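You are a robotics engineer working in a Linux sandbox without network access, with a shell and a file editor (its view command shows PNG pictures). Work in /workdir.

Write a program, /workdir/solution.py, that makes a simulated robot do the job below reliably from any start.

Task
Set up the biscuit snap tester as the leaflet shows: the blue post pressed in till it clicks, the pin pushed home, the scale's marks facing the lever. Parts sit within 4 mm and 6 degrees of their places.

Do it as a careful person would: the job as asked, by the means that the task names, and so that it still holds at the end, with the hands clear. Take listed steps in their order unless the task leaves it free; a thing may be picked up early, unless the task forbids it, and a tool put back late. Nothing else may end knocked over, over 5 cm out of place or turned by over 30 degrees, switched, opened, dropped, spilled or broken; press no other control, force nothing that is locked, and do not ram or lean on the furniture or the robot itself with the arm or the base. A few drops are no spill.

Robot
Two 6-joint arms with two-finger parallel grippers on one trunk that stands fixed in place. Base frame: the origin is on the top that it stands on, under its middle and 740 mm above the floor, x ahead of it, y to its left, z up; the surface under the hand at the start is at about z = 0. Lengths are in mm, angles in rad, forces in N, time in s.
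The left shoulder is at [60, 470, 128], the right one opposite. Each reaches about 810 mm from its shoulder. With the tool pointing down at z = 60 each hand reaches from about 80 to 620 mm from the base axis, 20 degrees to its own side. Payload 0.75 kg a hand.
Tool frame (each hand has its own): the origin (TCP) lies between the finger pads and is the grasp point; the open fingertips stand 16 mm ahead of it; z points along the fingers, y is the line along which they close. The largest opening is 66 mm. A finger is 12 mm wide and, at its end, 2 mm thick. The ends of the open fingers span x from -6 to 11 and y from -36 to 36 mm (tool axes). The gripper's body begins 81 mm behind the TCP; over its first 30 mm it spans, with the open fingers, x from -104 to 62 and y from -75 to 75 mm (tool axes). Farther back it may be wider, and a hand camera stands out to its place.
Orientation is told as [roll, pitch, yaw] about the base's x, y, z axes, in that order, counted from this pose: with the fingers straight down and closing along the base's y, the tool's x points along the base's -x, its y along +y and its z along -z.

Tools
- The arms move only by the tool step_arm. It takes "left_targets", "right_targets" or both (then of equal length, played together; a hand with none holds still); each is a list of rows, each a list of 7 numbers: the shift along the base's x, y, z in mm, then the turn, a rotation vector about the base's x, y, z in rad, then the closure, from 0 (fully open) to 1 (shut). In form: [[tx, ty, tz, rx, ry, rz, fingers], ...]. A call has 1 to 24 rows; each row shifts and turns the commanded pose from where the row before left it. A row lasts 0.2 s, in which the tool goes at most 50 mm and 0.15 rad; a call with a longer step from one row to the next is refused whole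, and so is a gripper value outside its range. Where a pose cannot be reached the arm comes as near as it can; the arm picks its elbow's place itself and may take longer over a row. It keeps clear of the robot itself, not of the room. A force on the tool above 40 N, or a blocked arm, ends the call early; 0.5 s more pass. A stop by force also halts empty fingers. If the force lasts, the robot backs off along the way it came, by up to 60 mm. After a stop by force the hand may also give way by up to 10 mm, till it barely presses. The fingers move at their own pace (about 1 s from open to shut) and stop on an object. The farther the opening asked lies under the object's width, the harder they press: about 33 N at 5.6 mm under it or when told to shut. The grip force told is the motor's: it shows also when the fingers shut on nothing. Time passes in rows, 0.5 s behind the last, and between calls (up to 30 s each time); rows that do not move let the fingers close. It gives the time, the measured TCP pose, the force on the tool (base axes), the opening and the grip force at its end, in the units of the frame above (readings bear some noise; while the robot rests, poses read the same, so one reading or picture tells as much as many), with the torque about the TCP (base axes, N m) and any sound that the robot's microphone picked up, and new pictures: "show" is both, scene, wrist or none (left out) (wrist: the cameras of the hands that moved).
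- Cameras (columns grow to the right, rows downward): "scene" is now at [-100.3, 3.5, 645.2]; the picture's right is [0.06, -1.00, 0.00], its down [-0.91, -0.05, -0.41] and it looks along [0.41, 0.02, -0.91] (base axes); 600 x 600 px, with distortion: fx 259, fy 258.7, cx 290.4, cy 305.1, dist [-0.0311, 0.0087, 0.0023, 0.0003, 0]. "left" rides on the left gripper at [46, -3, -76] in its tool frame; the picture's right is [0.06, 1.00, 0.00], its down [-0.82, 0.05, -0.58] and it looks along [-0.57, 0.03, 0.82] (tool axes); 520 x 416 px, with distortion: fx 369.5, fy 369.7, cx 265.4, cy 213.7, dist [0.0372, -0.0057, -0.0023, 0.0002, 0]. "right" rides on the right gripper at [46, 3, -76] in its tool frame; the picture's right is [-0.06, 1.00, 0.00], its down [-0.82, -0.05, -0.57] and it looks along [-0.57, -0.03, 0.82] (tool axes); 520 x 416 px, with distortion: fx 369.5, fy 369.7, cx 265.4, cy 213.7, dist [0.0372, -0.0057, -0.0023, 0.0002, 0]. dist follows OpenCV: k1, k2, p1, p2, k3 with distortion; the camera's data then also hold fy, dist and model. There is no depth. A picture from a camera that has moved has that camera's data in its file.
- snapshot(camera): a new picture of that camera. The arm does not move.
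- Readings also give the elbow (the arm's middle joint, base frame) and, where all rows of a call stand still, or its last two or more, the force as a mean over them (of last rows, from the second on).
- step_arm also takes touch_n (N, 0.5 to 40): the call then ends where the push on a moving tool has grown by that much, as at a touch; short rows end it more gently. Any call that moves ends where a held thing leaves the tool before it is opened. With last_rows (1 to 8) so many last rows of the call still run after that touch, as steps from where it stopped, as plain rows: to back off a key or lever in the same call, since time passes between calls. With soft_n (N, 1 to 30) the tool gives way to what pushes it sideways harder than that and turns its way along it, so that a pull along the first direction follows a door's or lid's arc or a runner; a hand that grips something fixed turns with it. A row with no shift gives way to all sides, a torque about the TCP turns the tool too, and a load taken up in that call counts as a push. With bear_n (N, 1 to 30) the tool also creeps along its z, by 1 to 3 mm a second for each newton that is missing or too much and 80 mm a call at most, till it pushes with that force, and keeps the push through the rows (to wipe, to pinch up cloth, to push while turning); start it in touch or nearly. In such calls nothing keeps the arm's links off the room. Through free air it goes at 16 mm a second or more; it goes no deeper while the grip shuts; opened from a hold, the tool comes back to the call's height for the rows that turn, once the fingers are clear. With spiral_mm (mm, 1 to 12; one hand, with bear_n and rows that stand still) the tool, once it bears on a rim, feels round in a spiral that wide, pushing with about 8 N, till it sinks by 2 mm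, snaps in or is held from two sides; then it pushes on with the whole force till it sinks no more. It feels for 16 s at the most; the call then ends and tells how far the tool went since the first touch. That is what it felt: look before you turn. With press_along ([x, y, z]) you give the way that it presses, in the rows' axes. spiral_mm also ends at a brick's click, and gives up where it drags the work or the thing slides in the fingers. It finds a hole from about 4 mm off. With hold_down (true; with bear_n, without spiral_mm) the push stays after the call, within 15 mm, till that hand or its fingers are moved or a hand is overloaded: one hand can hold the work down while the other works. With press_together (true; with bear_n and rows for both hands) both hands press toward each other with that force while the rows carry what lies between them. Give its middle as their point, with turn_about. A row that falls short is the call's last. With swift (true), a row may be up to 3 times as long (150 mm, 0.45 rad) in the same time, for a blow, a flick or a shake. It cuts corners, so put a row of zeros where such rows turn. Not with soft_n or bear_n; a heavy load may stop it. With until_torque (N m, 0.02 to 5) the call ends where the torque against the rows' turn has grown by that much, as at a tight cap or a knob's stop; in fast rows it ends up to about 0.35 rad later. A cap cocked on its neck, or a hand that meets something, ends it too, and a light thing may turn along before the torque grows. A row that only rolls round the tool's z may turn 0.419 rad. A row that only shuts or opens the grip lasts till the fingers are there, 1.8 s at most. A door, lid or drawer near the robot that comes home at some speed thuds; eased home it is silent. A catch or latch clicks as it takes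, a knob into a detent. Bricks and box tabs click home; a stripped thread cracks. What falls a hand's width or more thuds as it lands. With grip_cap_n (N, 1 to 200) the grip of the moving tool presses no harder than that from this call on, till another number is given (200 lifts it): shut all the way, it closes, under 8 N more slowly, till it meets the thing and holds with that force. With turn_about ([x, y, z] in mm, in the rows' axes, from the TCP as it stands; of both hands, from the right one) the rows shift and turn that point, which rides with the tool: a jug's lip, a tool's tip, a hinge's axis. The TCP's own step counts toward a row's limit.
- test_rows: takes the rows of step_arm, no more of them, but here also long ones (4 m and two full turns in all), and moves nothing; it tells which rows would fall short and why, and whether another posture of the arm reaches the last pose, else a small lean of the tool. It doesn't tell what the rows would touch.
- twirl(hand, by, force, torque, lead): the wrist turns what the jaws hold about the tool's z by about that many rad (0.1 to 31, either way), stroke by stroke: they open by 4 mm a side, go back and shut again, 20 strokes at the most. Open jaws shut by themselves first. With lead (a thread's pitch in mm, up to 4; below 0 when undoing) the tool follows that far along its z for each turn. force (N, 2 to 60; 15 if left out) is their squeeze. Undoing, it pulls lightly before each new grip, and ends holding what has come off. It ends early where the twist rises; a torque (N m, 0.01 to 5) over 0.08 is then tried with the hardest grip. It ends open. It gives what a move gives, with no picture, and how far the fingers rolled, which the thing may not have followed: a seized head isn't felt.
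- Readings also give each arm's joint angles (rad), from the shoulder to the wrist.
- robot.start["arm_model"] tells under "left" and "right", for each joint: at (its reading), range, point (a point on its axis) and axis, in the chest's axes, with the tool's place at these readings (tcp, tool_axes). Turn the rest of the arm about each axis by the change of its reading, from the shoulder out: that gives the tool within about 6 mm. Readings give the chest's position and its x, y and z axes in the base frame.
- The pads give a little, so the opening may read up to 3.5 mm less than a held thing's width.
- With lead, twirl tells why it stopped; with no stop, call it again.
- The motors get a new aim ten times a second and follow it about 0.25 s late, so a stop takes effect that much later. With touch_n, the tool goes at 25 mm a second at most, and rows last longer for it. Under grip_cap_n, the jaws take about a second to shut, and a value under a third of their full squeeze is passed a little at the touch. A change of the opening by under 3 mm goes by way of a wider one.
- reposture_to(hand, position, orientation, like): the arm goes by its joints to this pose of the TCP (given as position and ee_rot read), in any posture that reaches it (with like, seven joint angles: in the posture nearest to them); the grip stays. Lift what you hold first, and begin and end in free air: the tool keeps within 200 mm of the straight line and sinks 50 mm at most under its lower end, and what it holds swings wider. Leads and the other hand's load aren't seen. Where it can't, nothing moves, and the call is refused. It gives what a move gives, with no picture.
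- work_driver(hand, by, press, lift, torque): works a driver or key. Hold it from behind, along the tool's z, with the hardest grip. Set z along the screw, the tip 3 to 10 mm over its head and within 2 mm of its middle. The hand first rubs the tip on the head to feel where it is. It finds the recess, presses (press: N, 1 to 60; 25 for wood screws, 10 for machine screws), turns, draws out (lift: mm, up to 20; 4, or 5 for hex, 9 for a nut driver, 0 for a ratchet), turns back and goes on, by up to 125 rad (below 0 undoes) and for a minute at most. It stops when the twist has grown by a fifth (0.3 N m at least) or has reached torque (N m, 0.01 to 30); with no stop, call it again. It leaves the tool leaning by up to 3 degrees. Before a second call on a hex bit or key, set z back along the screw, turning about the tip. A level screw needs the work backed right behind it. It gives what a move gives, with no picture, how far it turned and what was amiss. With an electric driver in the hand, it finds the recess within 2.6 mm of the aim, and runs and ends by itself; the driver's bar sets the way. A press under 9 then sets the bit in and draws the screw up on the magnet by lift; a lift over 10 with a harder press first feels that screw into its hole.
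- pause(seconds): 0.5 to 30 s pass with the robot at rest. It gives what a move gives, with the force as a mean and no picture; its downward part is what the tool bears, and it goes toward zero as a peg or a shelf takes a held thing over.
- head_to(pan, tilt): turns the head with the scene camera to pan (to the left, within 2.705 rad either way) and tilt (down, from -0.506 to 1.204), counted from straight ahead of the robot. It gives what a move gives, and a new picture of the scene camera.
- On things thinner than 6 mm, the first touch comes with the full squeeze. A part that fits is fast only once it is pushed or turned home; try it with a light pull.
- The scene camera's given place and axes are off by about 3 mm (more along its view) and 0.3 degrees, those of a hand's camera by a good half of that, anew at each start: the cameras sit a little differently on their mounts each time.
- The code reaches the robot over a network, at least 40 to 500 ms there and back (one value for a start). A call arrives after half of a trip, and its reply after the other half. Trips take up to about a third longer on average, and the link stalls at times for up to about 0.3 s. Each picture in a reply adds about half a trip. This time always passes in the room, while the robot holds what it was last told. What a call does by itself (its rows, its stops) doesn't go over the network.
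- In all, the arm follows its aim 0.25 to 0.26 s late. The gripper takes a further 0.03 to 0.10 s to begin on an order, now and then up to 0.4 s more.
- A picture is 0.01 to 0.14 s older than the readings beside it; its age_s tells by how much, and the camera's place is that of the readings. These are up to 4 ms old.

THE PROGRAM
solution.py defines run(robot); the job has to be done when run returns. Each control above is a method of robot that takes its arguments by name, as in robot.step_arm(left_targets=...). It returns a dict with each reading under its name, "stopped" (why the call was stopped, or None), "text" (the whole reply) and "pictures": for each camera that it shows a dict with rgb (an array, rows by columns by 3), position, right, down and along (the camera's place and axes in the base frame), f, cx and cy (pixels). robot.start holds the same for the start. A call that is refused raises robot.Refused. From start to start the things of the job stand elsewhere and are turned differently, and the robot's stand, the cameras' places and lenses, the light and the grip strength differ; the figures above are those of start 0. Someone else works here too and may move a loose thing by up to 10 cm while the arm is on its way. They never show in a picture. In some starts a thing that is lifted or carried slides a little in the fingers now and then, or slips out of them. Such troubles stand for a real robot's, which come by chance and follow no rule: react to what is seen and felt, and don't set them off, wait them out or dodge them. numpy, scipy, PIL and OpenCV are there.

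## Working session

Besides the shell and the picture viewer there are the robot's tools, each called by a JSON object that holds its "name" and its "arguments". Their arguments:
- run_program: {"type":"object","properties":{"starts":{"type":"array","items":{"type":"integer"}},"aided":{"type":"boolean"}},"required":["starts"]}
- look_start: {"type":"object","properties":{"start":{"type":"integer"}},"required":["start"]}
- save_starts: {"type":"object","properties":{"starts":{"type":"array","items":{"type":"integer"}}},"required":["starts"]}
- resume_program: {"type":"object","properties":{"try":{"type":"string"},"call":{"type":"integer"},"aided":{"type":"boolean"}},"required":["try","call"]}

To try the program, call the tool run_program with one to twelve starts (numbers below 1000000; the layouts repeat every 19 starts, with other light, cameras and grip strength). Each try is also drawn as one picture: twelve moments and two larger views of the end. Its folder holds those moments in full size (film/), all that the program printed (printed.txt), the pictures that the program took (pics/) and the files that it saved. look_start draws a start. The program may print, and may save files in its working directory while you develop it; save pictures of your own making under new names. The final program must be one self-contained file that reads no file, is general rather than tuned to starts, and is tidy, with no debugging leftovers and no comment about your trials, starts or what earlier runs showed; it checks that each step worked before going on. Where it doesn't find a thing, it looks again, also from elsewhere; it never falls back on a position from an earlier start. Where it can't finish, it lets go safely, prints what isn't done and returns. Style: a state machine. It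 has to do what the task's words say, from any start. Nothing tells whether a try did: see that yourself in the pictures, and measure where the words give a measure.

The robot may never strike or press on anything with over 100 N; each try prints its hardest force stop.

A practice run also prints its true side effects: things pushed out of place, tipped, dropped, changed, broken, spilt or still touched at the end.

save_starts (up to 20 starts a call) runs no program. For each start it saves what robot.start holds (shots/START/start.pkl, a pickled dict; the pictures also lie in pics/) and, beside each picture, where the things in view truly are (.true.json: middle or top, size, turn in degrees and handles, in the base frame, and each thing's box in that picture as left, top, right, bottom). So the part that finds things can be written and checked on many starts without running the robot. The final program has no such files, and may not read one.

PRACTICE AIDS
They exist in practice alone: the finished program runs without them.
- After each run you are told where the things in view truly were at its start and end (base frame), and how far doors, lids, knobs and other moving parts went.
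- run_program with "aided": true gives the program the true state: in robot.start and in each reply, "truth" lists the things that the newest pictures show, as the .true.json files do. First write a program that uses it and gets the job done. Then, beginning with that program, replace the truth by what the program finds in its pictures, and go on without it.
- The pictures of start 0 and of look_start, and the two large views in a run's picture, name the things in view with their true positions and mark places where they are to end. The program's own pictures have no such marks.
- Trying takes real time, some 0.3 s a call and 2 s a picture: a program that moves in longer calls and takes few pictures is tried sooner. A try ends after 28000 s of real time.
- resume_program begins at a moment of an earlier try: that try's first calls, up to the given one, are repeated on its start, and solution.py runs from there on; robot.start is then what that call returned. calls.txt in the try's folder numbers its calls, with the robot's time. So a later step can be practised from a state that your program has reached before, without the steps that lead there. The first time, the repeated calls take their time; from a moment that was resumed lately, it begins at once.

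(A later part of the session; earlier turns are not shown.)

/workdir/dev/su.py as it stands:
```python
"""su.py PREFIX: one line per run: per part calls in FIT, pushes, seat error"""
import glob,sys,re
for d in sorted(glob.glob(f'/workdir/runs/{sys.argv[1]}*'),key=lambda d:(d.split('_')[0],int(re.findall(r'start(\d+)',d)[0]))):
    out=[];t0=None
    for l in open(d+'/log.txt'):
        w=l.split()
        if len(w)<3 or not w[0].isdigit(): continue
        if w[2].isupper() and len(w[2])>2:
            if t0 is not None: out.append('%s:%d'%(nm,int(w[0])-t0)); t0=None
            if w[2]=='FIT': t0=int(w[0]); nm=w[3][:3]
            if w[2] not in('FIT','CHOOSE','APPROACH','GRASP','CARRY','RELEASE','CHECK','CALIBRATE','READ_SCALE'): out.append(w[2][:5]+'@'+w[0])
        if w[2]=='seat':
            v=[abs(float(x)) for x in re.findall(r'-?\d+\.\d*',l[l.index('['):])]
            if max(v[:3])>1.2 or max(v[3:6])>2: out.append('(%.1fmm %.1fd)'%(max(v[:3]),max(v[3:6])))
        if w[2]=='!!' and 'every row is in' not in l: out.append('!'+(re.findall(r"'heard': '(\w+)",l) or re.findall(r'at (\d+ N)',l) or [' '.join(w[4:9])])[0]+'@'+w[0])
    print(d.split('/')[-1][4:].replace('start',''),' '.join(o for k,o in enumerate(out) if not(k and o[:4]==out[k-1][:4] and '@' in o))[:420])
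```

```bash
cd /workdir && cat src/70_eyes.py src/78_fit.py
```

```text
# ---------------------------------------------------------------- looking with the hands

SLIP = spread((2, 0.5, 3), (1.2, 6, 1.2))  # how a part may slide in the fingers
SHOVE = spread((4, 4, 0.1), (0.1, 0.1, 2))  # how a thing on the table may have been pushed
RATTLE = spread((0.1, 0.1, 0.02), 0.05)  # how a seated part may shift between two looks


class Sight:
    """One picture, in which known things are looked for near their believed places."""

    FINE, COARSE = spread(0.12, 0.12), spread(0.7, 0.4)  # how far one thing's match is trusted, and a group's

    def __init__(self, world, camera, data, screens=()):
        self.world, self.camera, self.picture, self.fixed = world, camera, Picture(data), list(screens)

    def screens(self, names, shape, T):
        """The other things that may hide some of a shape."""
        target, found = carry(T, shape.middle), list(self.fixed)
        for other in self.world.things([*names, "mast"]):
            screen, place = SHAPES[kind_of(other)], self.world.pose(other, self.camera)
            shares = np.linspace(0.05, 1, 20)
            if (screen.distance(carry(inv(place), shares[:, None] * target)) < shares * shape.radius + 10).any():
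                found.append((screen, place, 0.5))
        return found

    def find(self, name, riders, slack=0):
        """The best match of a thing; slack (its parent's axes) widens the search."""
        axes = np.kron(np.eye(2), self.world.pose(self.world.parent[name], self.camera)[:3, :3])
        cov = 2 * self.world.doubt(name, self.camera) + spread(0.4, 0.2) + axes @ (slack * np.ones((6, 6))) @ axes.T
        shape, T = self.world.laden(name, riders), self.world.pose(name, self.camera)
        return match(self.picture, shape, T, cov, self.screens([name, *riders], shape, T))

    def trust(self, name, found, floor=FINE):
        floor = about(found.T[:3, :3] @ found.outline.local.mean(0), floor)
        if name == "lever" and abs(inv(found.T)[1, 3]) < 30:  # its place along its length shows only from the side
            floor[:3, :3] += 100 * np.outer(found.T[:3, 0], found.T[:3, 0])
        soften = np.linalg.inv(np.eye(6) + found.information @ floor)
        self.world.fuse(name, self.camera, found.T, soften @ found.information, soften @ found.pull)

    def see(self, name, *slacks, least=0.45, riders=()):
        """Whether a thing shows where it is believed, or else within ever wider slacks. What shows is taken in."""
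        found, moved = self.find(name, riders), 0
        for k, slack in enumerate(slacks):
            if found.merit < 0.9 - 0.1 * (k + bool(riders)):
                other = self.find(name, riders, slack)
                if other.merit > max(found.merit + 0.04 * (k + 1), 0.55) and other.support > found.support:
                    found, moved = other, slack
        good = found.merit > least and found.length > 60
        if good:
            self.world.loosen(name, moved)
            self.trust(name, found, self.COARSE if riders else self.FINE)
        return good

    def see_laden(self, name, riders, least=0.45):
        """Whether a thing shows with the parts on it. They are first found as one, then each by itself."""
        if not self.see(name, SHOVE, least=least, riders=riders):
            return False
        for other in riders:
            self.world.loosen(other, RATTLE)
        for other in (*riders, name) if riders else ():
            found = self.find(other, ())
            if found.merit > 0.6 and found.length > 60 and found.surprise < 12:
                self.trust(other, found)
            elif found.length > 250 and other != name:
                self.see(other, spread(1, 1.5), least=0.72)
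        return True

    def see_load(self, arm):
        """Whether the held part shows between the fingers."""
        slip = about(PADS[:3, 3] - arm.held[:3, 3], SLIP)
        return self.see(arm.load, slip, 7 * slip)

    def sees_band(self):
        """Whether the scale's side that is turned to the camera bears the red band; None if it shows too little."""
        T = self.world.pose("scale", self.camera)
        eye = inv(T)[:3, 3]
        points = carry(T, RED_BAND * (1, -np.sign(eye[1]), 1))
        for screen, place, grow in self.screens(["scale"], SHAPES["scale"], T):
            points = points[~screen.hides(inv(place)[:3, 3], carry(inv(place), points), grow)]
        pixels = self.picture.project(points)
        pixels = pixels[self.picture.within(pixels)]
        if len(pixels) < 9 or abs(unit(eye - RED_BAND.mean(0))[1]) < 0.25:
            return None
        return sample(self.picture.colour("red", True), pixels[None]).mean() > 0.3


def overview(robot, world, pan, tilt):
    """A new picture from the head's camera."""
    data = robot.head_to(pan=pan, tilt=tilt)["pictures"]["scene"]
    world.drive["head"] = camera_pose(data)
    return Sight(world, "scene", data)


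def glance(arm):
    """A new picture from an arm's camera."""
    arm.send([], rest=1, show="wrist")
    hand = (fingers(round(arm.width + 1.5 * bool(arm.load))), arm.world.pose(arm.side, arm.camera), 1.0)
    return Sight(arm.world, arm.camera, arm.reply["pictures"][arm.side], [hand])


def viewpoint(arm, point, distance, lean=-10, unlike=()):
    """A free tool pose from which the camera looks at a point, not from certain directions; None if there is none."""
    spot = arm.world.pose(arm.camera, arm.side)[:3, 3] + distance * rot(-30 * DEG * Y) @ Z
    yaws, leans = np.array(list(product(range(0, 360, 15), range(-25, 30, 10)))).T
    tools = np.array([pose(point, rot(Z * a * DEG) @ DOWN @ rot(-Y * b * DEG)) @ pose(-spot) for a, b in zip(yaws, leans)])
    cost = arm.chain.strain(tools) + ((leans - lean) / 25) ** 2 + 0.2 * norm(arm.chain.joints(tools) - arm.q)
    cost += np.where(np.minimum(arm.world.room(tools, arm.balls()), lowest(tools, arm.balls())) > 25, 0, np.inf)
    cost += sum(3 * ramp(tools[:, :3, 0] @ way, 0.2, 1) for way in unlike)
    return tools[cost.argmin()] if np.isfinite(cost.min()) else None


# ---------------------------------------------------------------- seating a part

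class Fitting:
    """The last millimetres of a step: the held part is lined up by sight and eased into its seat."""

    def __init__(self, arm, step):
        self.arm, self.world, self.step, self.kind = arm, arm.world, step, kind_of(step.part)

    @property
    def seat(self):
        return self.world.seat(self.step)

    def error(self, tip=np.eye(4)):
        """Where a frame on the part lies, and how it is turned, in the frame of the seat."""
        return offset(inv(self.seat) @ self.world.pose(self.step.part) @ tip, np.eye(4))

    def short(self):
        """How far the part still is from its seat, along its way in."""
        return -self.error()[:3] @ self.step.way

    def engaged(self, depth=-1.0):
        """Whether the part is this deep on its way in, so that it can only go on or back."""
        error = self.error()
        return self.short() < self.step.depth - depth and norm(np.cross(error[:3], self.step.way)) < 12 and norm(error[3:]) < 1

    def bottom(self):
        """No part can be deeper than its seat: where it seems so, the belief is put right."""
        step, way = self.step, np.r_[self.step.way, 0, 0, 0]
        if self.short() < -0.5:
            raised_part = nudge(self.world.pose(step.part, step.host), (self.short() + 0.5) * way)
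            self.world.fuse(step.part, step.host, raised_part, 25 * np.outer(way, way))

    def misfit(self):
        """Looks at the part in its seat, and tells how far off it is as a share of what is allowed; None if it does not show."""
        world, step, sight = self.world, self.step, glance(self.arm)
        loose = {"lever": X, "pin": Y}.get(step.part, 0 * X)  # the way in which nothing but the hand has placed it
        world.put(step.part, step.host, pose(step.seat + loose * self.error()[:3]), spread(0.5 + 2 * loose, 0.7))
        if step.host in ("lever", "carrier"):
            world.loosen("lever", spread(0.3, (0.3, 0.5, 0.3)))
        sight.see_laden("base", step.marks)
        if not sight.see(step.part, spread(3, 3), spread((4, 4, 12), 6)):
            return None
        self.bottom()
        error = self.error()
        return max(norm(error[:3]) / 4, norm(error[3:]) / (6 * DEG), -error[:3] @ loose / 2)

    def before(self, short, aside=(0, 0, 0)):
        return self.seat @ pose(aside - short * np.array(self.step.way))

    def look(self):
        """Whether the tester shows where it is believed. The part's place in the fingers is renewed too."""
        sight = glance(self.arm)
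        sight.see_load(self.arm)
        return sight.see_laden("base", self.step.marks)

    def line_up(self, short, tolerance, tries=6, aside=(0, 0, 0), tip=np.eye(4)):
        return self.arm.trim(self.arm.held @ tip, self.before(short, aside) @ tip, tolerance, tries)

    def go(self, wanted, tolerance, aside=(0, 0, 0), tip=np.eye(4), force=0.0):
        """Whether one stride takes the part on by a fair share of the wanted length."""
        start, push = self.short(), force * self.seat[:3, :3] @ self.step.way
        self.arm.stride(self.arm.held @ tip, self.before(start - wanted, aside) @ tip, tolerance, push)
        return start - self.short() > 0.3 * wanted

    def enter(self, stride, tolerance, tip=np.eye(4)):
        """Whether the part gets past the first touch. It goes on only while it is well in line."""
        stalls = 0
        for _ in range(14):
            if self.engaged(4) or stalls > 2:
                break
            share = ramp(norm(np.cross(self.error(tip)[:3], self.step.way)), 1.6 + self.engaged(2), 0.7)
            went = self.go(share * (stride + 0.3 * stalls), tolerance, tip=tip)
            stalls = max(stalls + (share > 0.5) * (-1 if went else 1), 0)
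        return self.engaged(3)

    def advance(self, short, stride, tolerance, aside=(0, 0, 0)):
        """Whether the part goes on to this distance from its seat, in strides and without force."""
        stalls = 0
        while self.short() > short + 1 and stalls < 3:
            left = self.short() - short
            stalls += not self.go(min(stride, left, 0.6 * left + 0.7), tolerance, aside, force=0.3 * stalls)
        return stalls < 3

    def back_out(self):
        self.arm.ease()
        way = self.seat[:3, :3] @ self.step.way
        for _ in range(8):
            left = self.step.depth + 7 - self.short()
            if left > 2:
                self.arm.press(np.eye(4), pose(-way * min(left, 12)) @ self.arm.pose)

    def run(self):
        """Whether the part went in far enough to let go of it."""
        way_in = {"biscuit": self.lay_biscuit, "lever": self.lay_lever, "pin": self.push_pin,
                  "large": self.thread, "medium": self.thread, "small": self.thread}.get(self.kind, self.plug)
        for attempt in range(5 if way_in == self.plug else 3):
            if attempt or (way_in == self.plug and self.engaged()):
                self.back_out()
            if way_in(attempt):
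                return True
            if self.step.host != "base" and not self.world.clicked:
                break
        return False

    def corners(self, slopes):
        """The corners toward which the arm can tilt the part; the one farthest from the camera is liked best."""
        ahead = -np.sign(carry(inv(self.seat), self.world.pose(self.arm.camera)[:3, 3]))
        ways = ahead * [(1, 1, 0), (1, -1, 0), (-1, 1, 0), (-1, -1, 0)]
        tools = [self.before(self.step.depth + 7) @ turn(np.cross(Z, way * slopes)) @ inv(self.arm.held) for way in ways]
        strains = self.arm.chain.strain(np.array([self.arm.chain.tool(self.arm.solve(tool)) for tool in tools]))
        return ways[np.argsort(strains + (0, 0.4, 0.8, 0.9))[:max(np.isfinite(strains).sum(), 1)]]

    def plug(self, attempt):
        """Tilted and set off, the part dips one corner into its pocket, slides to the pocket's corner and rights itself."""
        arm, depth, light = self.arm, self.step.depth, self.kind == "carrier"
        foot, swing = (np.array([2.8, 2.8, 0]), 20) if light else (SHAPES[self.kind].high * (1, 1, 0), 0.5)
        slopes = np.minimum(np.where(foot < foot.max(), 1.75, 1.25) / (foot + 0.01), 9 * DEG)
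        ways = self.corners(slopes)
        way = ways[max(attempt - 1, 0) % len(ways)]
        tip, inset, tilt = pose(way * foot), min(2.2, 0.4 * foot[:2].min()), np.cross(Z, way * slopes)

        def aim(inset, sunk, share=1.0):
            return self.seat @ tip @ pose((depth - sunk) * Z - inset * way, rot(share * tilt))

        def lean(goal, sideways, down):
            arm.press(arm.held @ tip, goal, self.seat[:3, :3] @ (sideways * way - down * Z) * (0.35 if light else 1))

        def sunk():
            return depth - self.error(tip)[2]

        def gaps():
            return (foot - self.error(tip)[:3] * way)[:2]

        arm.trim(arm.held @ tip, aim(inset, -7), (1.5, 1.5, 2, 1.2, 1.2, 2 * swing), 3)
        self.look()
        arm.trim(arm.held @ tip, aim(inset, -3), (0.9, 0.9, 1.5, 1.2, 1.2, swing), 5)
        for down in (0.3, 1):
            if sunk() < min(1.6, 0.2 * foot[:2].min()):
                lean(aim(inset, 3.5), 0, down)
        for sideways in (0.5, 1.2):
            if gaps().max() > 0.2 and gaps().min() > -1.2:
                lean(aim(-0.5, 3.5), sideways, 1.2)
        if gaps().min() < -1.2 and sunk() < 0.8:
            return False
        for k in range(6):
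            deeper = min(sunk() + 3, depth)
            lean(aim(-0.5, deeper, min(ramp(deeper, 9, 2), ramp(k, 3, 0))), 0.8 * ramp(sunk(), 8, 3), 1 + 0.6 * k)
            if self.short() < 0.8 + light or (k >= 2 and sunk() < 2.5):
                break
        for down in (2, 3, 0):
            self.look()
            if sunk() < 3 or not down or (self.short() < 1.2 + light and norm(self.error()[3:5]) < 2.5 * DEG):
                break
            lean(aim(0, depth, 0), 0, down)
        if self.short() > depth - 5 or norm(self.error()[3:5]) > 4 * DEG:
            return False
        for force in (6, 10, 14, 18):
            if self.kind == "pivot" and not self.world.clicked:
                arm.press(arm.held, self.seat, -force * Z)
        return True

    def lay_biscuit(self, _):
        self.line_up(self.step.depth + 5, (1, 1.5, 2, 1.5, 2, 1.5), 3)
        self.look()
        self.line_up(self.step.depth + 2, (0.6, 1, 1.2, 1, 2, 0.8))
        self.line_up(1, (0.9, 1.5, 1, 1.2, 3, 1.2), 3)
        return self.short() < 4

    def lay_lever(self, _):
        """The lever sinks into the slots with its counterweight well clear of the post, then slides up to it."""
        if not self.engaged(12):
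            aside, tolerance = (-5, 0, 0), (1, 0.6, 1, 1.2, 0.6, 0.3)
            self.line_up(self.step.depth + 8, (2, 1, 2, 1.5, 1, 0.6), 3, aside)
            self.look()
            self.line_up(self.step.depth + 4, (1.5, 0.6, 1.5, 1.2, 0.7, 0.3), 6, aside)
            if not self.advance(12, 6, tolerance, aside):
                return False
            self.look()
            self.advance(1.5, 6, tolerance, aside)
        stalls = 0
        for _ in range(7):
            start = self.error()[0]
            if abs(start) < 0.6 or stalls > 1:
                break
            wanted = np.clip(-start, -2.2, 2.2)
            self.arm.press(self.arm.held, self.before(min(self.short(), 1.5), X * (start + wanted)))
            stalls += (self.error()[0] - start) / wanted < 0.3
        return self.short() < 6

    def push_pin(self, _):
        """The pin bears slightly down on the post, so as not to lift it, and is wiggled where it sticks."""
        tip, stalls = pose(38 * Y), 0
        if not self.engaged(4):
            self.line_up(self.step.depth + 8, (1, 2, 1, 1, 10, 1), 4, tip=tip)
            self.look()
            self.line_up(self.step.depth + 2.5, (0.6, 1.5, 0.5, 0.8, 10, 0.8), 7, tip=tip)
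            if not self.enter(3, (0.6, 1, 0.5, 1.3, 10, 1.3), tip):
                return False
        while self.short() > 0.5 and stalls < (7 if self.short() > 2 else 2) and self.world.clicked:
            wiggle, inside = 0.7 * bool(stalls) * rot(2.2 * stalls * Y) @ X, pose((19 + self.short() / 2) * Y)
            went = self.go(min(6, 0.7 * self.short() + 1.2), (0.6, 1, 0.5, 0.9, 10, 0.9), wiggle - 0.3 * Z, inside, 0.4 * stalls)
            stalls = 0 if went else stalls + 1
        self.look()
        return self.short() < 11

    def thread(self, _):
        """A push on the lever's end would pull the blue post out, so a weight feels its way in short strides."""
        tolerance = (0.6, 0.6, 0.8, 1.8, 1.8, 25)
        if not self.engaged(4):
            self.line_up(self.step.depth + 7, (1.2, 1.2, 2, 1.5, 1.5, 15), 3)
            self.look()
            self.line_up(self.step.depth + 2.5, (0.6, 0.6, 1.5, 1.5, 1.5, 15))
            if not self.enter(1.7, tolerance):
                return False
        self.advance(0.5, 4, tolerance)
        return self.short() < 6
```

```bash
cd /workdir && cat src/80_job.py
```

```text
# ---------------------------------------------------------------- the state machine

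class State(Enum):
    SURVEY = auto()
    CHOOSE = auto()
    CALIBRATE = auto()
    SEEK = auto()
    READ_SCALE = auto()
    APPROACH = auto()
    GRASP = auto()
    CARRY = auto()
    SET_DOWN = auto()
    FIT = auto()
    RELEASE = auto()
    CHECK = auto()
    PRESS_POST = auto()
    RECOVER = auto()
    FINISH = auto()
    END = auto()


class Job:
    """Each state is a method that returns the next state."""

    PLACES = np.array(list(product((110, 300, 490), range(-480, 481, 240), [0])))  # where the hands look for lost things
    MOST_TRIES, MOST_UPSETS, MOST_PRESSES = 10, 20, 3

    def __init__(self, robot):
        self.robot, self.world = robot, World()
        self.arms = [Arm(robot, self.world, side) for side in ("left", "right")]
        self.planner = Planner(self.world, self.arms)
        self.done, self.doubtful, self.step, self.arm, self.move = [], [], STEPS[0], self.arms[0], None
        self.places = sorted(self.PLACES, key=lambda place: norm(place - self.PLACES.mean(0)))
        self.surveyed = self.scale_read = False
        self.tries = self.upsets = self.presses = 0

    def run(self, state=State.SURVEY):
        while state is not State.END:
            try:
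                state = getattr(self, state.name.lower())()
            except (Stopped, self.robot.Refused):
                self.upsets += 1
                state = State.RECOVER if self.upsets <= self.MOST_UPSETS else State.FINISH

    @property
    def part(self):
        return self.step.part

    def use(self, arm):
        """Gives one arm the table, and parks the other."""
        self.arm = self.arms[arm is self.arms[0]]
        self.arm.park()
        self.arm = arm

    def view(self, point, distance, lean=-10, unlike=()):
        """Picks the nearer arm that can look at a point, and returns its pose for that; None if neither can."""
        for arm in sorted(self.arms, key=lambda arm: norm(arm.chain.shoulder - point) - 150 * (arm is self.arm)):
            tool = viewpoint(arm, point, distance, lean, unlike)
            if tool is not None:
                self.use(arm)
                return tool
        return None

    def lose(self, name):
        """Starts a search for a thing, outward from where it was last."""
        last = self.world.middle(name) * (1, 1, 0)
        self.places = [last] + sorted(self.PLACES, key=lambda place: norm(place - last))
        self.world.lose(name)
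        self.surveyed, self.scale_read = False, self.scale_read and name != "scale"
        return State.SEEK

    def search(self, sight):
        search = Search(sight)
        for name in THINGS:
            if name in self.world.missing:
                search.find(name)

    def rise(self, tool):
        """How far a tool must go up from around the part till its fingertips are over it."""
        top = carry(self.world.pose(self.part), SHAPES[kind_of(self.part)].point)[:, 2].max()
        return max(top - lowest(tool, hand_balls(66)), 0)

    def lookout(self, tool):
        """The tool raised and drawn back, so that the camera has the whole part in view."""
        tool = raised(tool, self.rise(tool) + 28)
        camera = carry(tool, self.world.pose(self.arm.camera, self.arm.side)[:3, 3])
        middle = self.world.middle(self.part)
        if self.part == "lever":
            middle = np.r_[tool[:2, 3], middle[2]]
        ray, back = tool[:3, :3] @ rot(-22 * DEG * Y) @ Z, unit(np.cross(Z, tool[:3, 1]))
        aimed = camera + ray * (middle[2] - camera[2]) / ray[2]
        tools = [pose(back * way) @ tool for way in np.linspace(np.clip((middle - aimed) @ back, 0, 110), 0, 6)]
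        return tools[np.minimum(self.arm.gaps([self.arm.solve(T) for T in tools], [self.part]), 12).argmax()]

    def opening(self, tool):
        """As wide an opening around the part as the things beside it allow."""
        width = self.move.hold.width
        room = self.world.room(tool, hand_balls(width + 4), [self.part], 12.0)
        return min(width + 2 * np.clip(room + 1, 3.5, 10), 66)

    def holding(self):
        return max(self.move.hold.width - 5, 1.5) < self.arm.width < self.move.hold.width + 2.5

    def put_back(self):
        self.move.spot = self.planner.parking(self.part, self.arm, self.move.hold)
        return State.FINISH if self.move.spot is None else State.CARRY

    def survey(self):
        """Looks over the table with the head, the arms out of the way."""
        for self.arm in self.arms:
            self.arm.park()
        for pan in (0, 0.5, -0.5):
            if self.world.missing:
                self.search(overview(self.robot, self.world, pan, 1.0))
        self.surveyed = True
        return State.CHOOSE

    def choose(self):
        """Plans the next move of the first part that is not yet in its place."""
        if self.world.missing - {"leaflet"} and self.places:
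            return State.SEEK
        if "pivot" in self.done and not self.world.clicked:
            return State.PRESS_POST if self.presses < self.MOST_PRESSES and self.world.known("pivot") else State.FINISH
        step = next((step for step in STEPS if step.part not in self.done), None)
        if step is None:
            return State.FINISH
        if step is not self.step:
            self.step, self.tries = step, 0
        if not (self.world.known(self.part) and self.world.known(step.host)) or self.tries >= self.MOST_TRIES:
            return State.FINISH
        if self.part == "scale" and not self.scale_read:
            return State.READ_SCALE
        self.move = self.planner.plan(step)
        if self.move is None:
            self.tries += 4
            return self.lose(self.part)
        self.use(self.move.arm)
        return State.APPROACH if self.arm.calibrated else State.CALIBRATE

    def calibrate(self):
        """Learns the camera's mount from the fingers, and the errors of the joints from a large thing."""
        arm, world, ways, good = self.arm, self.world, [], 0
        for name, lean in product(("base", "holder"), (-15, 10, 0)):
            tool = viewpoint(arm, world.pose(name)[:3, 3], 290, lean, ways) if world.known(name) and good < 2 else None
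            if tool is None:
                continue
            ways.append(tool[:3, 0])
            arm.travel(tool, margin=35)
            sight = glance(arm)
            found = match(sight.picture, fingers(66), world.pose(arm.side, arm.camera), spread(2, 0.2))
            if found.score > 0.6:
                sight.trust(arm.side, found)
            good += sight.see_laden(name, world.riders(name), least=0.72)
        arm.calibrated = good > 0
        if arm.calibrated:
            return State.CHOOSE
        self.tries += 3
        world.missing.add("base")
        return State.SURVEY if self.tries < self.MOST_TRIES else State.FINISH

    def seek(self):
        """Looks for what is missing with a hand's camera, at one more place."""
        tool = self.view(self.places[0], 280, -15)
        if tool is not None:
            if not self.arm.calibrated:
                return State.CALIBRATE
            self.arm.travel(tool)
            self.search(glance(self.arm))
        self.places.pop(0)
        return State.SURVEY if self.world.missing - {"leaflet"} and not self.surveyed else State.CHOOSE

    def read_scale(self):
        """Finds out which side of the scale bears the marks."""
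        world, T = self.world, self.world.pose("scale")
        tool = self.view(world.middle("scale"), 220, 5, [T[:3, 0], -T[:3, 0]] + [self.arm.pose[:3, 0]] * self.tries)
        if tool is None:
            return State.FINISH
        if not self.arm.calibrated:
            return State.CALIBRATE
        self.arm.travel(tool)
        self.tries += 1
        sight = glance(self.arm)
        if not sight.see("scale", 4 * SHOVE):
            return self.lose("scale")
        band = sight.sees_band()
        self.scale_read = band is not None
        if self.scale_read and band != (world.pose(self.arm.camera, "scale")[1, 3] < 0):
            world.local["scale"] = world.local["scale"] @ turn(np.pi * Z)
        return State.CHOOSE

    def approach(self):
        """Looks at the part and its neighbours from close by, and plans again with what shows."""
        arm, world, cradle = self.arm, self.world, self.world.parent[self.part]
        self.tries += 1
        for _ in range(2):
            arm.travel(self.lookout(world.pose(self.part) @ self.move.hold.T))
            sight = glance(arm)
            in_place = cradle not in CRADLES or sight.see_laden(cradle, world.riders(cradle))
            if not sight.see(self.part, spread((8, 8, 0.3), (0.3, 0.3, 12))):
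                return self.lose(self.part if in_place or self.tries > 2 else cradle)
            for name in set(world.things([self.part, cradle, *self.done])) & set(THINGS):
                if norm(world.middle(name) - world.middle(self.part)) < 90 + SHAPES[kind_of(name)].radius:
                    sight.see(name, least=0.75)
            before, self.move = self.move.hold.T, self.planner.plan(self.step, arm)
            if self.move is None or self.move.arm is not arm:
                return State.CHOOSE
            if norm(offset(self.move.hold.T, before)[3:]) < 25 * DEG:
                break
        return State.GRASP

    def grasp(self):
        """Lowers the fingers around the part, centres them by sight, shuts them and lifts."""
        arm, world, hold = self.arm, self.world, self.move.hold
        tool = world.pose(self.part) @ hold.T
        above, opening = raised(tool, self.rise(tool) + 10), self.opening(tool)
        arm.closure = 1 - opening / 66
        arm.glide(raised(above, 6))
        arm.trim(PADS, above @ PADS, (3, 1.5, 5, 2, 3, 2), tries=3)
        arm.glide(raised(tool, 5), pace=0.5)
        if glance(arm).see(self.part, SHOVE):
            arm.trim(PADS, world.pose(self.part) @ hold.T @ PADS, (0.9, 0.6, 0.8, 1.0, 2.0, 1.2))
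            arm.shut(12 if self.part == "biscuit" else 200)
            if self.holding():
                arm.load = self.part
                world.attach(self.part, arm.side)
                world.loosen(self.part, about(PADS[:3, 3] - arm.held[:3, 3], spread((0.5, 0.7, 0.4), (1.2, 1.0, 1.5))))
                if Fitting(arm, self.step).engaged():
                    self.move.spot = None
                    return State.FIT
                arm.glide(raised(arm.pose, 22), pace=0.4)
                return State.CARRY
            arm.open(opening)
            self.planner.shun(arm, tool)
        arm.glide(above)
        arm.closure = 0.0
        return State.CHOOSE

    def carry(self):
        """Takes the part to just before its seat or spot, and looks how it lies in the fingers."""
        arm, world, fitting, final = self.arm, self.world, Fitting(self.arm, self.step), self.move.spot is None
        place, hold = fitting.seat if final else self.move.spot, self.move.hold
        costs = self.planner.costs(self.part, [place], [hold], self.step if final else None)[0, self.arms.index(arm), :, 0]
        twin = KINDS[kind_of(self.part)].twins[costs.argmin()]
        world.local[self.part], hold.T = world.local[self.part] @ twin.T, twin @ hold.T
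        arm.travel((fitting.before(self.step.depth + 22) if final else raised(place, 22)) @ inv(arm.held))
        if not self.holding():
            return State.RECOVER
        if not final:
            glance(arm).see_load(arm)
            return State.SET_DOWN
        if fitting.look():
            return State.FIT
        self.lose("base")
        return self.put_back()

    def set_down(self):
        """Lowers the part onto its spot till it sinks no more."""
        arm, spot = self.arm, self.move.spot
        arm.trim(arm.held, raised(spot, 5), (2, 2, 2, 1.2, 1.2, 3), 4)
        for _ in range(5):
            height = self.world.pose(self.part)[2, 3] - spot[2, 3]
            arm.press(arm.held, raised(spot, min(height - 2, 1)), -0.3 * Z)
            if height < 2.5 and self.world.pose(self.part)[2, 3] - spot[2, 3] > height - 1:
                break
        return State.RELEASE

    def fit(self):
        fitting = Fitting(self.arm, self.step)
        if fitting.run():
            return State.RELEASE
        fitting.back_out()
        fitting.look()
        return State.RELEASE if fitting.engaged(5) else self.put_back()

    def release(self):
        """Lets go and draws the hand back to where it sees the part."""
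        arm = self.arm
        arm.ease(-3 * Z * (self.part == "pivot" and self.world.clicked))
        self.world.attach(self.part, None)
        arm.load = None
        arm.open(min(self.opening(arm.pose), self.move.hold.width + 14))
        tool = arm.pose
        arm.glide(raised(tool, self.rise(tool) + 12), pace=0.5)
        arm.closure = 0.0
        side = None
        if self.part == "lever":
            T = self.world.pose("lever")
            side = viewpoint(arm, carry(T, -90 * X), 190, 0, (T[:3, 0], -T[:3, 0]))
        arm.travel(self.lookout(tool) if side is None else side)
        return State.CHECK

    def check(self):
        """Looks whether the part stayed where it was put; in doubt, from a second side too."""
        arm, world, spot = self.arm, self.world, self.move.spot
        if spot is not None:
            world.stand(self.part, pose(offset(world.pose(self.part), spot)[:3] * (1, 1, 0)) @ spot, 2, 4)
            return State.CHOOSE if glance(arm).see(self.part, SHOVE, 6 * SHOVE) else self.lose(self.part)
        fitting, allowed = Fitting(arm, self.step), min(0.6 + 0.15 * self.tries, 1)
        misfit = fitting.misfit()
        if misfit is None or (misfit > allowed and self.part not in ("lever", "pin")):
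            tool = viewpoint(arm, world.middle(self.part), 190, 10, [arm.pose[:3, 0]])
            if tool is not None:
                arm.travel(tool)
                misfit = fitting.misfit()
        if misfit is None:
            return self.lose(self.part)
        if misfit < allowed:
            self.done.append(self.part)
        elif misfit < 1.8 and self.tries >= 5:
            self.done.append(self.part)
            self.doubtful.append(self.part)
        return State.CHOOSE

    def press_post(self):
        """Presses on the blue post with the shut fingers till its catch takes."""
        world, self.presses = self.world, self.presses + 1
        costs = self.planner.costs("pivot", [world.pose("pivot")], PRESSES)[0]
        if np.isinf(costs.min()):
            return State.FINISH
        a, twin, k = np.unravel_index(costs.argmin(), costs.shape)
        self.use(self.arms[a])
        arm, tool = self.arm, KINDS["pivot"].twins[twin] @ PRESSES[k].T
        if not arm.calibrated:
            return State.CALIBRATE
        arm.travel(raised(world.pose("pivot") @ tool, 40))
        sight = glance(arm)
        if not (sight.see("base", SHOVE) and sight.see("pivot", spread((1, 1, 8), 3))):
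            return self.lose("base")
        top, arm.closure = world.pose("pivot") @ tool @ TIPS, 0.97
        arm.trim(TIPS, raised(top, 4), (2, 2, 2, 3, 3, 5), 4)
        for force in (0.5, 2, 3, 4, 6, 9, 13):
            if not world.clicked:
                arm.press(TIPS, raised(top, min((arm.pose @ TIPS - top)[2, 3] - 3, 0)), -force * Z)
        arm.glide(raised(arm.pose, 30), pace=0.4)
        arm.closure = 0.0
        if world.clicked:
            world.put("pivot", "base", pose(SEATS["pivot"]), spread(0.4, 0.5))
            self.presses = 0
        return State.CHOOSE

    def recover(self):
        """After a stop or a lost grip: gets the hand free, then goes on from what it still holds."""
        arm, part = self.arm, self.arm.load
        self.planner.shun(arm, arm.pose if part or self.move is None else self.world.pose(self.part) @ self.move.hold.T)
        arm.ease()
        if part and self.holding():
            fitting = Fitting(arm, self.step)
            self.tries += 1
            if fitting.engaged(5):
                return State.RELEASE
            if fitting.engaged(-7):
                fitting.back_out()
            arm.glide(raised(arm.pose, 20), pace=0.4)
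            return State.CARRY if self.tries % 3 else self.put_back()
        if part:
            self.world.attach(part, None)
            arm.load = None
        arm.open(arm.width + 10)
        arm.glide(raised(arm.pose, max(120 - lowest(arm.pose, arm.balls()), 20)), pace=0.5)
        arm.closure = 0.0
        return self.lose(part) if part else State.CHOOSE

    def finish(self):
        """Lets go of any load on what lies under it, parks the arms and tells what is left."""
        for arm in self.arms:
            with suppress(Stopped, self.robot.Refused):
                if arm.load:
                    arm.send([arm.solve(raised(arm.pose, -lowest(arm.pose, arm.balls())))], pace=0.2, touch_n=12)
            with suppress(Stopped, self.robot.Refused):
                arm.load = None
                arm.open(arm.width + 10)
                arm.park()
        left = [step.part for step in STEPS if step.part not in self.done]
        left += [f"{part} (not quite in place)" for part in self.doubtful] + ["the blue post's click"] * (not self.world.clicked)
        print("Not done: " + ", ".join(left) if left else "The tester is set up.")
        return State.END


def run(robot):
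    Job(robot).run()
```

```bash
cd /workdir && cat dev/lp; cat dev/foot.py; cat dev/build.py; python3 dev/su.py 020
```

```text
#!/bin/bash
# short log: no joint columns
/workdir/dev/lg "$@" | sed -E 's/push \[[^]]*\] miss \[[^]]*\] F \[[^]]*\] at/push/; s/ sur / s/; s/ len / l/; s/ sc / /; s/see#/#/; s/ calls / c /'

# ======== dev footer
import pickle, time, traceback, sys
np.set_printoptions(precision=1,suppress=True,linewidth=200)
TN={'tester base':'base','guide post':'guide','biscuit support':'support','crumb cup':'cup','scale plate':'scale','finger biscuit':'biscuit','lever arm':'lever','pivot pin':'pin','weight carrier':'carrier','large weight':'large','medium weight':'medium','small weight':'small','pivot post':'pivot','leaflet':'leaflet','lever holder':'holder','biscuit rest':'rest'}
def tpose(t):
    n=TN[t['name']]; R=rot(Z*t['yaw']*DEG)
    off={'lever':[0,0,-6],'pin':[0,11,0]}.get(n,[0,0,t['size'][2]/2])
    p=np.array(t['centre'])-R@off
    if n not in('lever','pin') and t['tilt']==0: p[2]=t['foot_top_z'][0]
    return n,pose(p,R)
class DEV: free=True; log=None; n=0; clock=0; pics=[]; sees=[]; moves=[]; job=None; truth=None; states=[]; replies=[]
def L(*a): print('%4d %5.0f'%(DEV.n,DEV.clock),*a,file=DEV.log); DEV.log.flush()
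def dd(e): return np.r_[e[:3],e[3:]/DEG]
class Spy:
    def __init__(s,r): s.r=r; s.start=r.start; s.Refused=r.Refused; s.keep(r.start)
    def keep(s,r):
        r2=dict(r); r2['pictures']={}
        for c,p in (r.get('pictures') or {}).items():
            p['no']=len(DEV.pics); q=dict(p); q['rgb']=cv2.imencode('.jpg',np.asarray(p['rgb'])[...,2::-1],[cv2.IMWRITE_JPEG_QUALITY,97,cv2.IMWRITE_JPEG_SAMPLING_FACTOR,cv2.IMWRITE_JPEG_SAMPLING_FACTOR_444])[1]; q['call']=DEV.n; q['cam']=c; q['truth']=r.get('truth'); DEV.pics.append(q)
            DEV.truth=r.get('truth')
    def __getattr__(s,k):
        def f(**kw):
            r=getattr(s.r,k)(**kw); DEV.n+=1; DEV.clock=r.get('clock',DEV.clock); s.keep(r)
            extra={a:b for a,b in r.items() if a not in s.start and 'mean force' not in a and 'allow a turn' not in a and 'stops so far' not in a and 'hardest' not in a and a!='truth'}
            odd=[l for l in r['text'].split('\n') if l.split(':')[0] not in r]
            if extra or odd or r.get('stopped'): L('  !!',k,r.get('stopped'),extra,odd)
            return r
        return f
def wrap(cls,name):
    def deco(g):
        f=getattr(cls,name); setattr(cls,name,lambda s,*a,**k: g(f,s,*a,**k))
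    return deco
@wrap(Sight,'__init__')
def _(f,s,world,camera,data,*a,**k): f(s,world,camera,data,*a,**k); s.no=data['no']
@wrap(Sight,'find')
def _(f,s,name,riders,slack=0):
    prior=s.world.pose(name,s.camera); t=time.process_time(); keep=[]; g=globals()['match']
    def spy(*a,**k): keep.append(a); return g(*a,**k)
    globals()['match']=spy
    try: m=f(s,name,riders,slack)
    finally: globals()['match']=g
    R=np.kron(np.eye(2),prior[:3,:3].T); kinds={id(v):k for k,v in SHAPES.items()}
    DEV.sees.append(dict(no=s.no,name=name,riders=[(kind_of(r),s.world.pose(r,name)[:3,3]) for r in riders],prior=prior,cov=keep[0][3],T=m.T,score=m.score,parent=s.world.parent[name],screens=[(kinds.get(id(a),round(2*a.solids[0].low[1])),b,c) for a,b,c in keep[0][4]]))
    L('   see#%d p%d'%(len(DEV.sees)-1,s.no),name+'+'*len(riders),'wide' if np.ndim(slack) else '','sc %.2f sur %.0f len %.0f'%(m.score,m.surprise,m.length),dd(R@offset(m.T,prior)),'%.1fs'%(time.process_time()-t)); return m
@wrap(Search,'find')
def _(f,s,name):
    t=time.process_time(); r=f(s,name); T=s.world.pose(name)
    L('   search p%d'%s.sight.no,name,r,'%.2f'%s.merit,T[:3,3] if r else '','up %.2f'%T[2,2],'%.1fs'%(time.process_time()-t)); return r
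@wrap(Sight,'sees_band')
def _(f,s): r=f(s); L('   band',r); return r
@wrap(Arm,'trim')
def _(f,s,tip,goal,tol,*a,**k):
    n=DEV.n; R=np.kron(np.eye(2),goal[:3,:3].T); e0=dd(R@offset(s.pose@tip,goal)); r=f(s,tip,goal,tol,*a,**k)
    L('  trim %d calls %.1f'%(DEV.n-n,r),e0,'->',dd(R@offset(s.pose@tip,goal))); return r
@wrap(Arm,'press')
def _(f,s,*a,**k):
    DEV.free=False
    try: return f(s,*a,**k)
    finally: DEV.free=True
@wrap(Fitting,'go')
def _(f,s,*a,**k):
    DEV.free=False
    try: return f(s,*a,**k)
    finally: DEV.free=True
@wrap(Arm,'follow')
def _(f,s,path,pace=1.0,**k):
    q0,o0,free=s.q,s.order,DEV.free; f(s,path,pace,**k)
    DEV.moves.append(dict(n=DEV.n,side=s.side,q0=q0,o0=o0,edges=s.leads(s.q),pace=pace,path=np.array(path),q=s.q,o=s.order,free=free,load=s.load,force=s.reply.get(s.side+'_mean force')))
    j=DEV.job
    if not free: L('  push',(path[-1]-q0)*1e3,'miss',(s.q-path[-1])*1e3,'F',s.reply.get(s.side+'_mean force'),'at',dd(Fitting(s,j.step).error()) if s.load and j.move.spot is None else s.pose[:3,3])
@wrap(Arm,'shut')
def _(f,s,*a): f(s,*a); L('  shut',s.width,s.reply[s.side+'_gripper_force'])
@wrap(Arm,'open')
def _(f,s,w,*a): f(s,w,*a); L('  open %.1f'%w,s.width)
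def hook(st):
    @wrap(Job,st.name.lower())
    def _(f,s):
        L(st.name,s.step.part if s.step else '',s.arm.side if s.arm else '')
        r=s.robot; s.robot=None
        for a in s.arms: a.robot=None; a.reply={k:v for k,v in a.reply.items() if k!='pictures'}
        if st.name in('CHOOSE','FIT','FINISH','GRASP','RECOVER','CHECK'): DEV.states.append((DEV.n,st.name,dump(s)))
        s.robot=r
        for a in s.arms: a.robot=r
        out=f(s)
        if st.name in('CHOOSE','APPROACH') and s.move and out.name in('APPROACH','GRASP'):
            T=s.world.pose(s.part)@s.move.hold.T; L('  plan',s.part,s.move.arm.side,'w',s.move.hold.width,'lean %.0f cost %.1f'%(np.arctan2(-T[2,0],-T[2,2])/DEG,s.move.cost),T[:3,3],'spot',None if s.move.spot is None else s.move.spot[:3,3])
        if st.name=='CALIBRATE': L('  cal',np.array([offset(s.world.local[n],l)[3:]@a for n,l,a in zip(s.arm.nodes,s.arm.chain.links,Chain.AXES)])/DEG,offset(s.world.local[s.arm.nodes[0]],s.arm.chain.links[0])[:3])
        if st.name=='CHECK' and s.move.spot is None: L('  seat',dd(offset(s.world.pose(s.part,s.step.host),pose(s.step.seat))))
        return out
def dump(j):
    w=dict(j.world.__dict__); w['cov']=w['cov'].astype(np.float64)[np.triu_indices(len(w['cov']))]
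    d={k:v for k,v in j.__dict__.items() if k not in('robot','world','arms','planner','step','move','arm')}
    return pickle.dumps(dict(world=w,job=d,arms=[{k:v for k,v in a.__dict__.items() if k not in('robot','world','chain')} for a in j.arms],step=STEPS.index(j.step) if j.step else None,arm=j.arms.index(j.arm) if j.arm else None,move=j.move and (j.move.hold.T,j.move.hold.width,j.move.spot,j.move.cost)))
def restore(j,b):
    d=pickle.loads(b); n=6*len(d['world']['rows']); c=np.zeros((n,n)); c[np.triu_indices(n)]=d['world']['cov']; d['world']['cov']=c+np.triu(c,1).T
    j.world.__dict__.update(d['world']); j.__dict__.update(d['job'])
    for a,x in zip(j.arms,d['arms']): a.__dict__.update(x)
    j.step=None if d['step'] is None else STEPS[d['step']]; j.arm=None if d['arm'] is None else j.arms[d['arm']]
    j.move=d['move'] and Move(j.arm,Hold(d['move'][0],d['move'][1],0),*d['move'][2:])
def truth_survey(s):
    for a in s.arms: a.park()
    r=s.robot.head_to(pan=0,tilt=1.0); rng=np.random.default_rng(DEV.n); sup=[n for n in('support 1','support 2') if n not in s.done]
    for t in r['truth']:
        if t['name'] not in TN: continue
        n,W=tpose(t)
        if n=='support':
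            if t['foot_top_z'][0]>3 or not sup: continue
            n=sup.pop(0)
        if n in s.done or (n=='base' and s.world.known('base')): continue
        s.world.stand(n,nudge(W,rng.standard_normal(6)*[2,2,0,0,0,(.5 if n in('base','lever','holder','leaflet') else 4)*DEG]),3,1 if n in('base','lever','holder') else 5)
    s.surveyed=s.scale_read=True; s.places=[]
    return State.CHOOSE
if OPT.get('truth'): Job.survey=truth_survey
for _st in State:
    if _st is not State.END: hook(_st)
def run(robot):
    DEV.log=open('log.txt','w'); t0=time.time()
    try:
        j=DEV.job=Job(Spy(robot))
        if 'state' in OPT:
            import base64,zlib
            restore(j,zlib.decompress(base64.b64decode(OPT['state']))); DEV.n=OPT['n']; j.run(State[OPT['name']])
        else: j.run()
    except Exception: traceback.print_exc(file=sys.stdout); L(traceback.format_exc())
    finally:
        pickle.dump(dict(pics=DEV.pics,sees=DEV.sees,moves=DEV.moves),open('dev.pkl','wb')); pickle.dump(DEV.states,open('states.pkl','wb'))
        print('calls',DEV.n,'pics',len(DEV.pics),'sim',DEV.clock,'cpu %.0f real %.0f'%(time.process_time(),time.time()-t0))
"""build.py [final] [truth] [resume=RUN:CALL] -> solution.py"""
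import glob,sys,pickle,base64,zlib
s=''.join(open(f).read() for f in sorted(glob.glob('/workdir/src/*.py')))
if 'final' not in sys.argv:
    opt={a:True for a in sys.argv[1:] if '=' not in a}
    for a in sys.argv:
        if a.startswith('resume='):
            run,call=a[7:].split(':'); n,name,b=[x for x in pickle.load(open(glob.glob(f'/workdir/runs/{run}/states.pkl')[0],'rb')) if x[0]==int(call)][0]
            opt.update(n=n,name=name,state=base64.b64encode(zlib.compress(b)).decode())
    s+='\nOPT=%r\n'%opt+open('/workdir/dev/foot.py').read()
    for a in sys.argv:
        if a.startswith('extra='): s+=open(a[6:]).read()
compile(s,'solution.py','exec'); open('/workdir/solution.py','w').write(s); print(len(s.split('\n')),'lines')
38 SURVE@0 SEEK@7 cup:10 sup:9 sup:10 gui:10 !snap@181 piv:10 bis:4 lev:20 SET_D@263 pin:19 sca:11 car:9 lar:20 med:29 sma:20 FINIS@505
39 SURVE@0 cup:10 sup:10 sup:8 gui:16 !snap@151 piv:9 bis:4 lev:21 SET_D@235 pin:16 sca:11 car:10 lar:37 SET_D@399 lar:37 med:19 sma:22 FINIS@543
40 SURVE@0 cup:9 sup:10 sup:11 gui:12 !snap@155 piv:12 bis:8 lev:18 pin:16 sca:8 car:8 lar:29 SEEK@379 med:19 sma:11 FINIS@445
41 SURVE@0 cup:11 sup:14 sup:9 gui:9 !snap@156 piv:12 bis:7 !stopped in row 1 (right@208 RECOV@208 SEEK@211 lev:15 (1.3mm 0.5d) pin:28 (1.9mm 0.8d) pin:3 sca:9 SET_D@359 car:11 SET_D@419 lar:24 med:14 sma:16 FINIS@538
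42 SURVE@0 cup:10 sup:9 sup:10 gui:11 !snap@149 piv:12 bis:6 lev:16 pin:21 SET_D@273 sca:16 car:10 lar:19 med:18 sma:19 FINIS@469
43 SURVE@0 cup:9 sup:10 sup:13 gui:11 SET_D@137 !snap@173 piv:9 bis:7 lev:16 pin:23 (1.7mm 0.8d) pin:5 sca:10 car:9 lar:20 !None {'right hand would fall@405 !stopped in row 5 (right@417 RECOV@417 SEEK@420 med:16 sma:13 FINIS@489
44 SURVE@0 cup:9 sup:10 sup:10 gui:11 !snap@146 piv:11 bis:4 lev:14 SET_D@223 pin:16 sca:10 car:12 lar:32 med:20 !None {'right hand would fall@417 sma:9 FINIS@447
45 SURVE@0 cup:8 sup:9 sup:10 SET_D@101 gui:11 SET_D@157 !snap@198 piv:11 bis:8 lev:18 pin:20 (1.9mm 0.1d) pin:5 sca:8 car:10 SET_D@410 lar:20 SET_D@476 med:19 SET_D@543 sma:12 FINIS@586
46 SURVE@0 cup:9 sup:11 sup:8 gui:10 !snap@148 piv:11 bis:5 lev:18 SET_D@232 pin:20 sca:9 car:11 lar:22 med:15 sma:17 FINIS@459
47 SURVE@0 cup:12 sup:14 sup:10 gui:12 !snap@155 piv:9 bis:6 lev:20 (1.3mm 0.3d) SET_D@242 pin:23 SET_D@313 sca:10 car:9 lar:44 med:18 sma:12 FINIS@505
51 SURVE@0 cup:11 sup:7 sup:10 gui:9 !snap@145 piv:11 bis:7 lev:20 !pop@253 !snap@254 pin:22 (4.1mm 0.4d) pin:6 sca:8 SET_D@327 car:9 lar:24 med:14 sma:15 FINIS@466
52 SURVE@0 cup:11 sup:10 sup:9 gui:9 !snap@147 piv:12 bis:4 lev:18 SET_D@228 pin:22 sca:12 SET_D@327 !None {'left hand would fall@336 car:9 lar:21 SET_D@424 med:16 sma:19 FINIS@509
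```

```bash
cd /workdir && grep -n "large" runs/020_start39/log.txt | grep -i "state\|==" | head -30
```

```text
(no output)
```

```bash
cd /workdir && dev/lp 020_start39 345 400 | grep -v "#" | cut -c1-150; dev/lp 020_start47 375 440 | grep -v "#" | cut -c1-150
```

```text
346 CHECK carrier right
347 seat [-.4 0 -.2 .9 -.3 0]
347 CHOOSE carrier right
347 plan large right w 50 lean 12 cost 1.4 [220.6 -98.7 21.2] spot None
347 APPROACH large right
351 plan large right w 50 lean 12 cost 1.4 [220.2 -98.8 21.2] spot None
351 GRASP large right
353 trim 1 c 1.0 [-2.1 -.3 -6.2 .2 -.1 0] -> [0 -.4 .4 -.1 .4 -.1]
356 trim 1 c 1.0 [-1.2 -.5 -5.7 -.2 .8 -.3] -> [.8 -.3 -.3 .4 -.2 -.3]
357 shut 49.6 20.8
358 CARRY large right
360 FIT large right
361 trim 1 c 1.0 [.5 1.2 15.7 -.3 .1 0] -> [.4 .7 .5 -.3 .2 .5]
368 trim 6 c .0 [.4 .8 4.7 -.3 .1 .3] -> [-.9 0 .9 0 .1 1.1]
369 push [.1 .8 45.4 .2 -.1 1.1]
370 push [-.3 .3 45 .1 0 1.1]
371 push [-.4 .1 44.3 0 .1 1.1]
372 push [-.4 0 44.1 0 .1 1.1]
373 push [-.3 0 43.9 0 0 1.1]
374 push [-.4 0 43.7 -.2 0 .1]
376 push [.2 .2 49.4 -.2 -.2 .1]
376 trim 0 c 1.0 [.2 .2 -1.6 -.2 -.2 .1] -> [.2 .2 -1.6 -.2 -.2 .1]
378 trim 1 c 1.0 [.1 0 3.5 -.2 -.2 .1] -> [.4 .1 1.4 -.2 -.1 .5]
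379 push [.5 -.7 44.9 -.3 .1 1.1]
380 push [-.1 -1.1 44 -.4 .3 1.3]
381 push [.3 -.7 43.5 -.4 .1 1]
382 push [.2 -.7 43.4 -.5 .1 .9]
383 push [-.8 .1 43.4 -.3 .4 1]
384 push [-.7 .1 43.2 -.3 .4 1]
386 push [0 .1 50.6 -.3 .2 1]
386 trim 0 c 1.0 [0 .1 -.4 -.3 .2 1] -> [0 .1 -.4 -.3 .2 1]
390 trim 3 c 1.0 [-.2 0 4.8 -.3 .2 .8] -> [-.5 0 .8 -.2 .2 1]
391 push [-.2 .4 46.1 -.1 .1 1]
392 push [-.1 .5 45.9 0 .1 1.4]
393 push [0 .5 45.7 0 .1 1.4]
394 push [-.2 .3 45.7 -.1 .2 1.4]
396 push [1.2 1.2 50 0 -.1 1.4]
397 CARRY large right
399 SET_DOWN large right
400 trim 1 c 1.0 [-.4 -.6 17.9 .2 0 -.3] -> [-.1 -.2 1.8 .3 -.1 -.1]
375 open 22.0 21.8
377 CHECK carrier right
378 seat [-.6 -.4 0 0 -.3 0]
378 CHOOSE carrier right
378 plan large right w 50 lean 5 cost 1.1 [239.1 -50.4 21] spot None
378 APPROACH large right
383 plan large right w 50 lean 5 cost 1.1 [241.7 -51.4 20.9] spot None
383 GRASP large right
384 trim 0 c 1.0 [.5 -.8 -4.5 -.1 .3 .2] -> [.5 -.8 -4.5 -.1 .3 .2]
387 trim 1 c 1.0 [-1.1 .3 -3.1 -.2 .4 -.2] -> [.1 .2 .1 -.1 .5 .2]
388 shut 49.2 31.5
389 CARRY large right
391 FIT large right
392 trim 1 c 1.0 [.8 .1 14.2 -.2 .8 .2] -> [-.4 -.8 .3 -.2 -.1 .2]
395 trim 2 c 1.0 [-.3 -1 4.4 -.1 -.3 .2] -> [.3 .4 -.8 .2 -.5 -1.3]
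396 push [-.1 -1 43.7 -.1 -.3 -1.7]
397 push [.1 -.6 43.6 0 -.3 -2]
398 push [-.2 -.1 43.2 .1 -.2 -2.1]
399 push [-.1 -.1 43.1 .1 -.3 -2.1]
401 push [-.1 -.6 51.4 0 -.3 -1.7]
401 trim 0 c 1.0 [-.1 -.6 .4 0 -.3 -1.7] -> [-.1 -.6 .4 0 -.3 -1.7]
403 trim 1 c 1.0 [-.3 -.4 5.3 0 -.3 -1.9] -> [0 -.4 -.4 .1 -.3 -1.9]
404 push [.3 0 45.6 .1 -.3 -2.2]
405 push [.2 0 41.7 .1 -.2 -3.3]
406 push [-.2 .3 40.5 .2 0 -4.2]
407 push [-.3 .2 40.6 .1 0 -4.6]
408 push [.2 -.1 36.7 .1 -.1 -3.9]
409 push [-.1 0 32.9 .2 0 -3.6]
410 push [.3 -.2 28 .3 0 -2.9]
411 push [-.5 .5 25.7 .5 .3 -2.7]
412 push [-.7 .4 25.2 .5 .4 -3.2]
413 push [-.9 .5 23 .6 .3 -1.5]
414 push [-.5 .6 19 .7 .4 -1.6]
415 push [-.4 .5 18.9 .6 .4 -2.5]
416 push [-.2 .2 18 .5 .4 -3.3]
418 push [-2 0 29 .5 .7 -2.9]
419 push [-3.2 0 40.8 .4 .7 -2.9]
420 push [-3.3 -.2 50.1 .5 .7 -2.7]
422 trim 2 c 1.0 [-3.3 -.2 -.9 .5 .7 -2.7] -> [.3 .9 .7 .1 .3 -1.1]
425 trim 2 c 1.0 [.5 .5 5 .1 .3 -1.4] -> [.4 .1 .5 -.1 -.2 -.2]
426 push [0 -.4 43 -.2 0 -2.7]
427 push [-.2 -.3 39.6 .1 -.1 -.1]
428 push [.1 0 35.5 .2 -.1 -.2]
429 push [.2 -.2 28.5 .2 0 -.7]
430 push [.1 .3 24.6 .4 .1 -.5]
431 push [.6 -.2 18.5 .4 .2 -2.4]
432 push [.6 -.3 12.3 .5 .5 -3.1]
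433 push [.8 -.6 7.9 .6 .6 -3.2]
434 push [.7 -1 1.9 .7 .8 -2.4]
435 push [.9 -1.1 .4 .8 .7 -1.7]
435 RELEASE large right
437 open 58.5 58.2
439 CHECK large right
440 seat [.1 -.3 -.4 .2 0 0]
440 CHOOSE large right
440 plan medium right w 37 lean 12 cost 1.3 [182.7 85 21] spot None
440 APPROACH medium right
```

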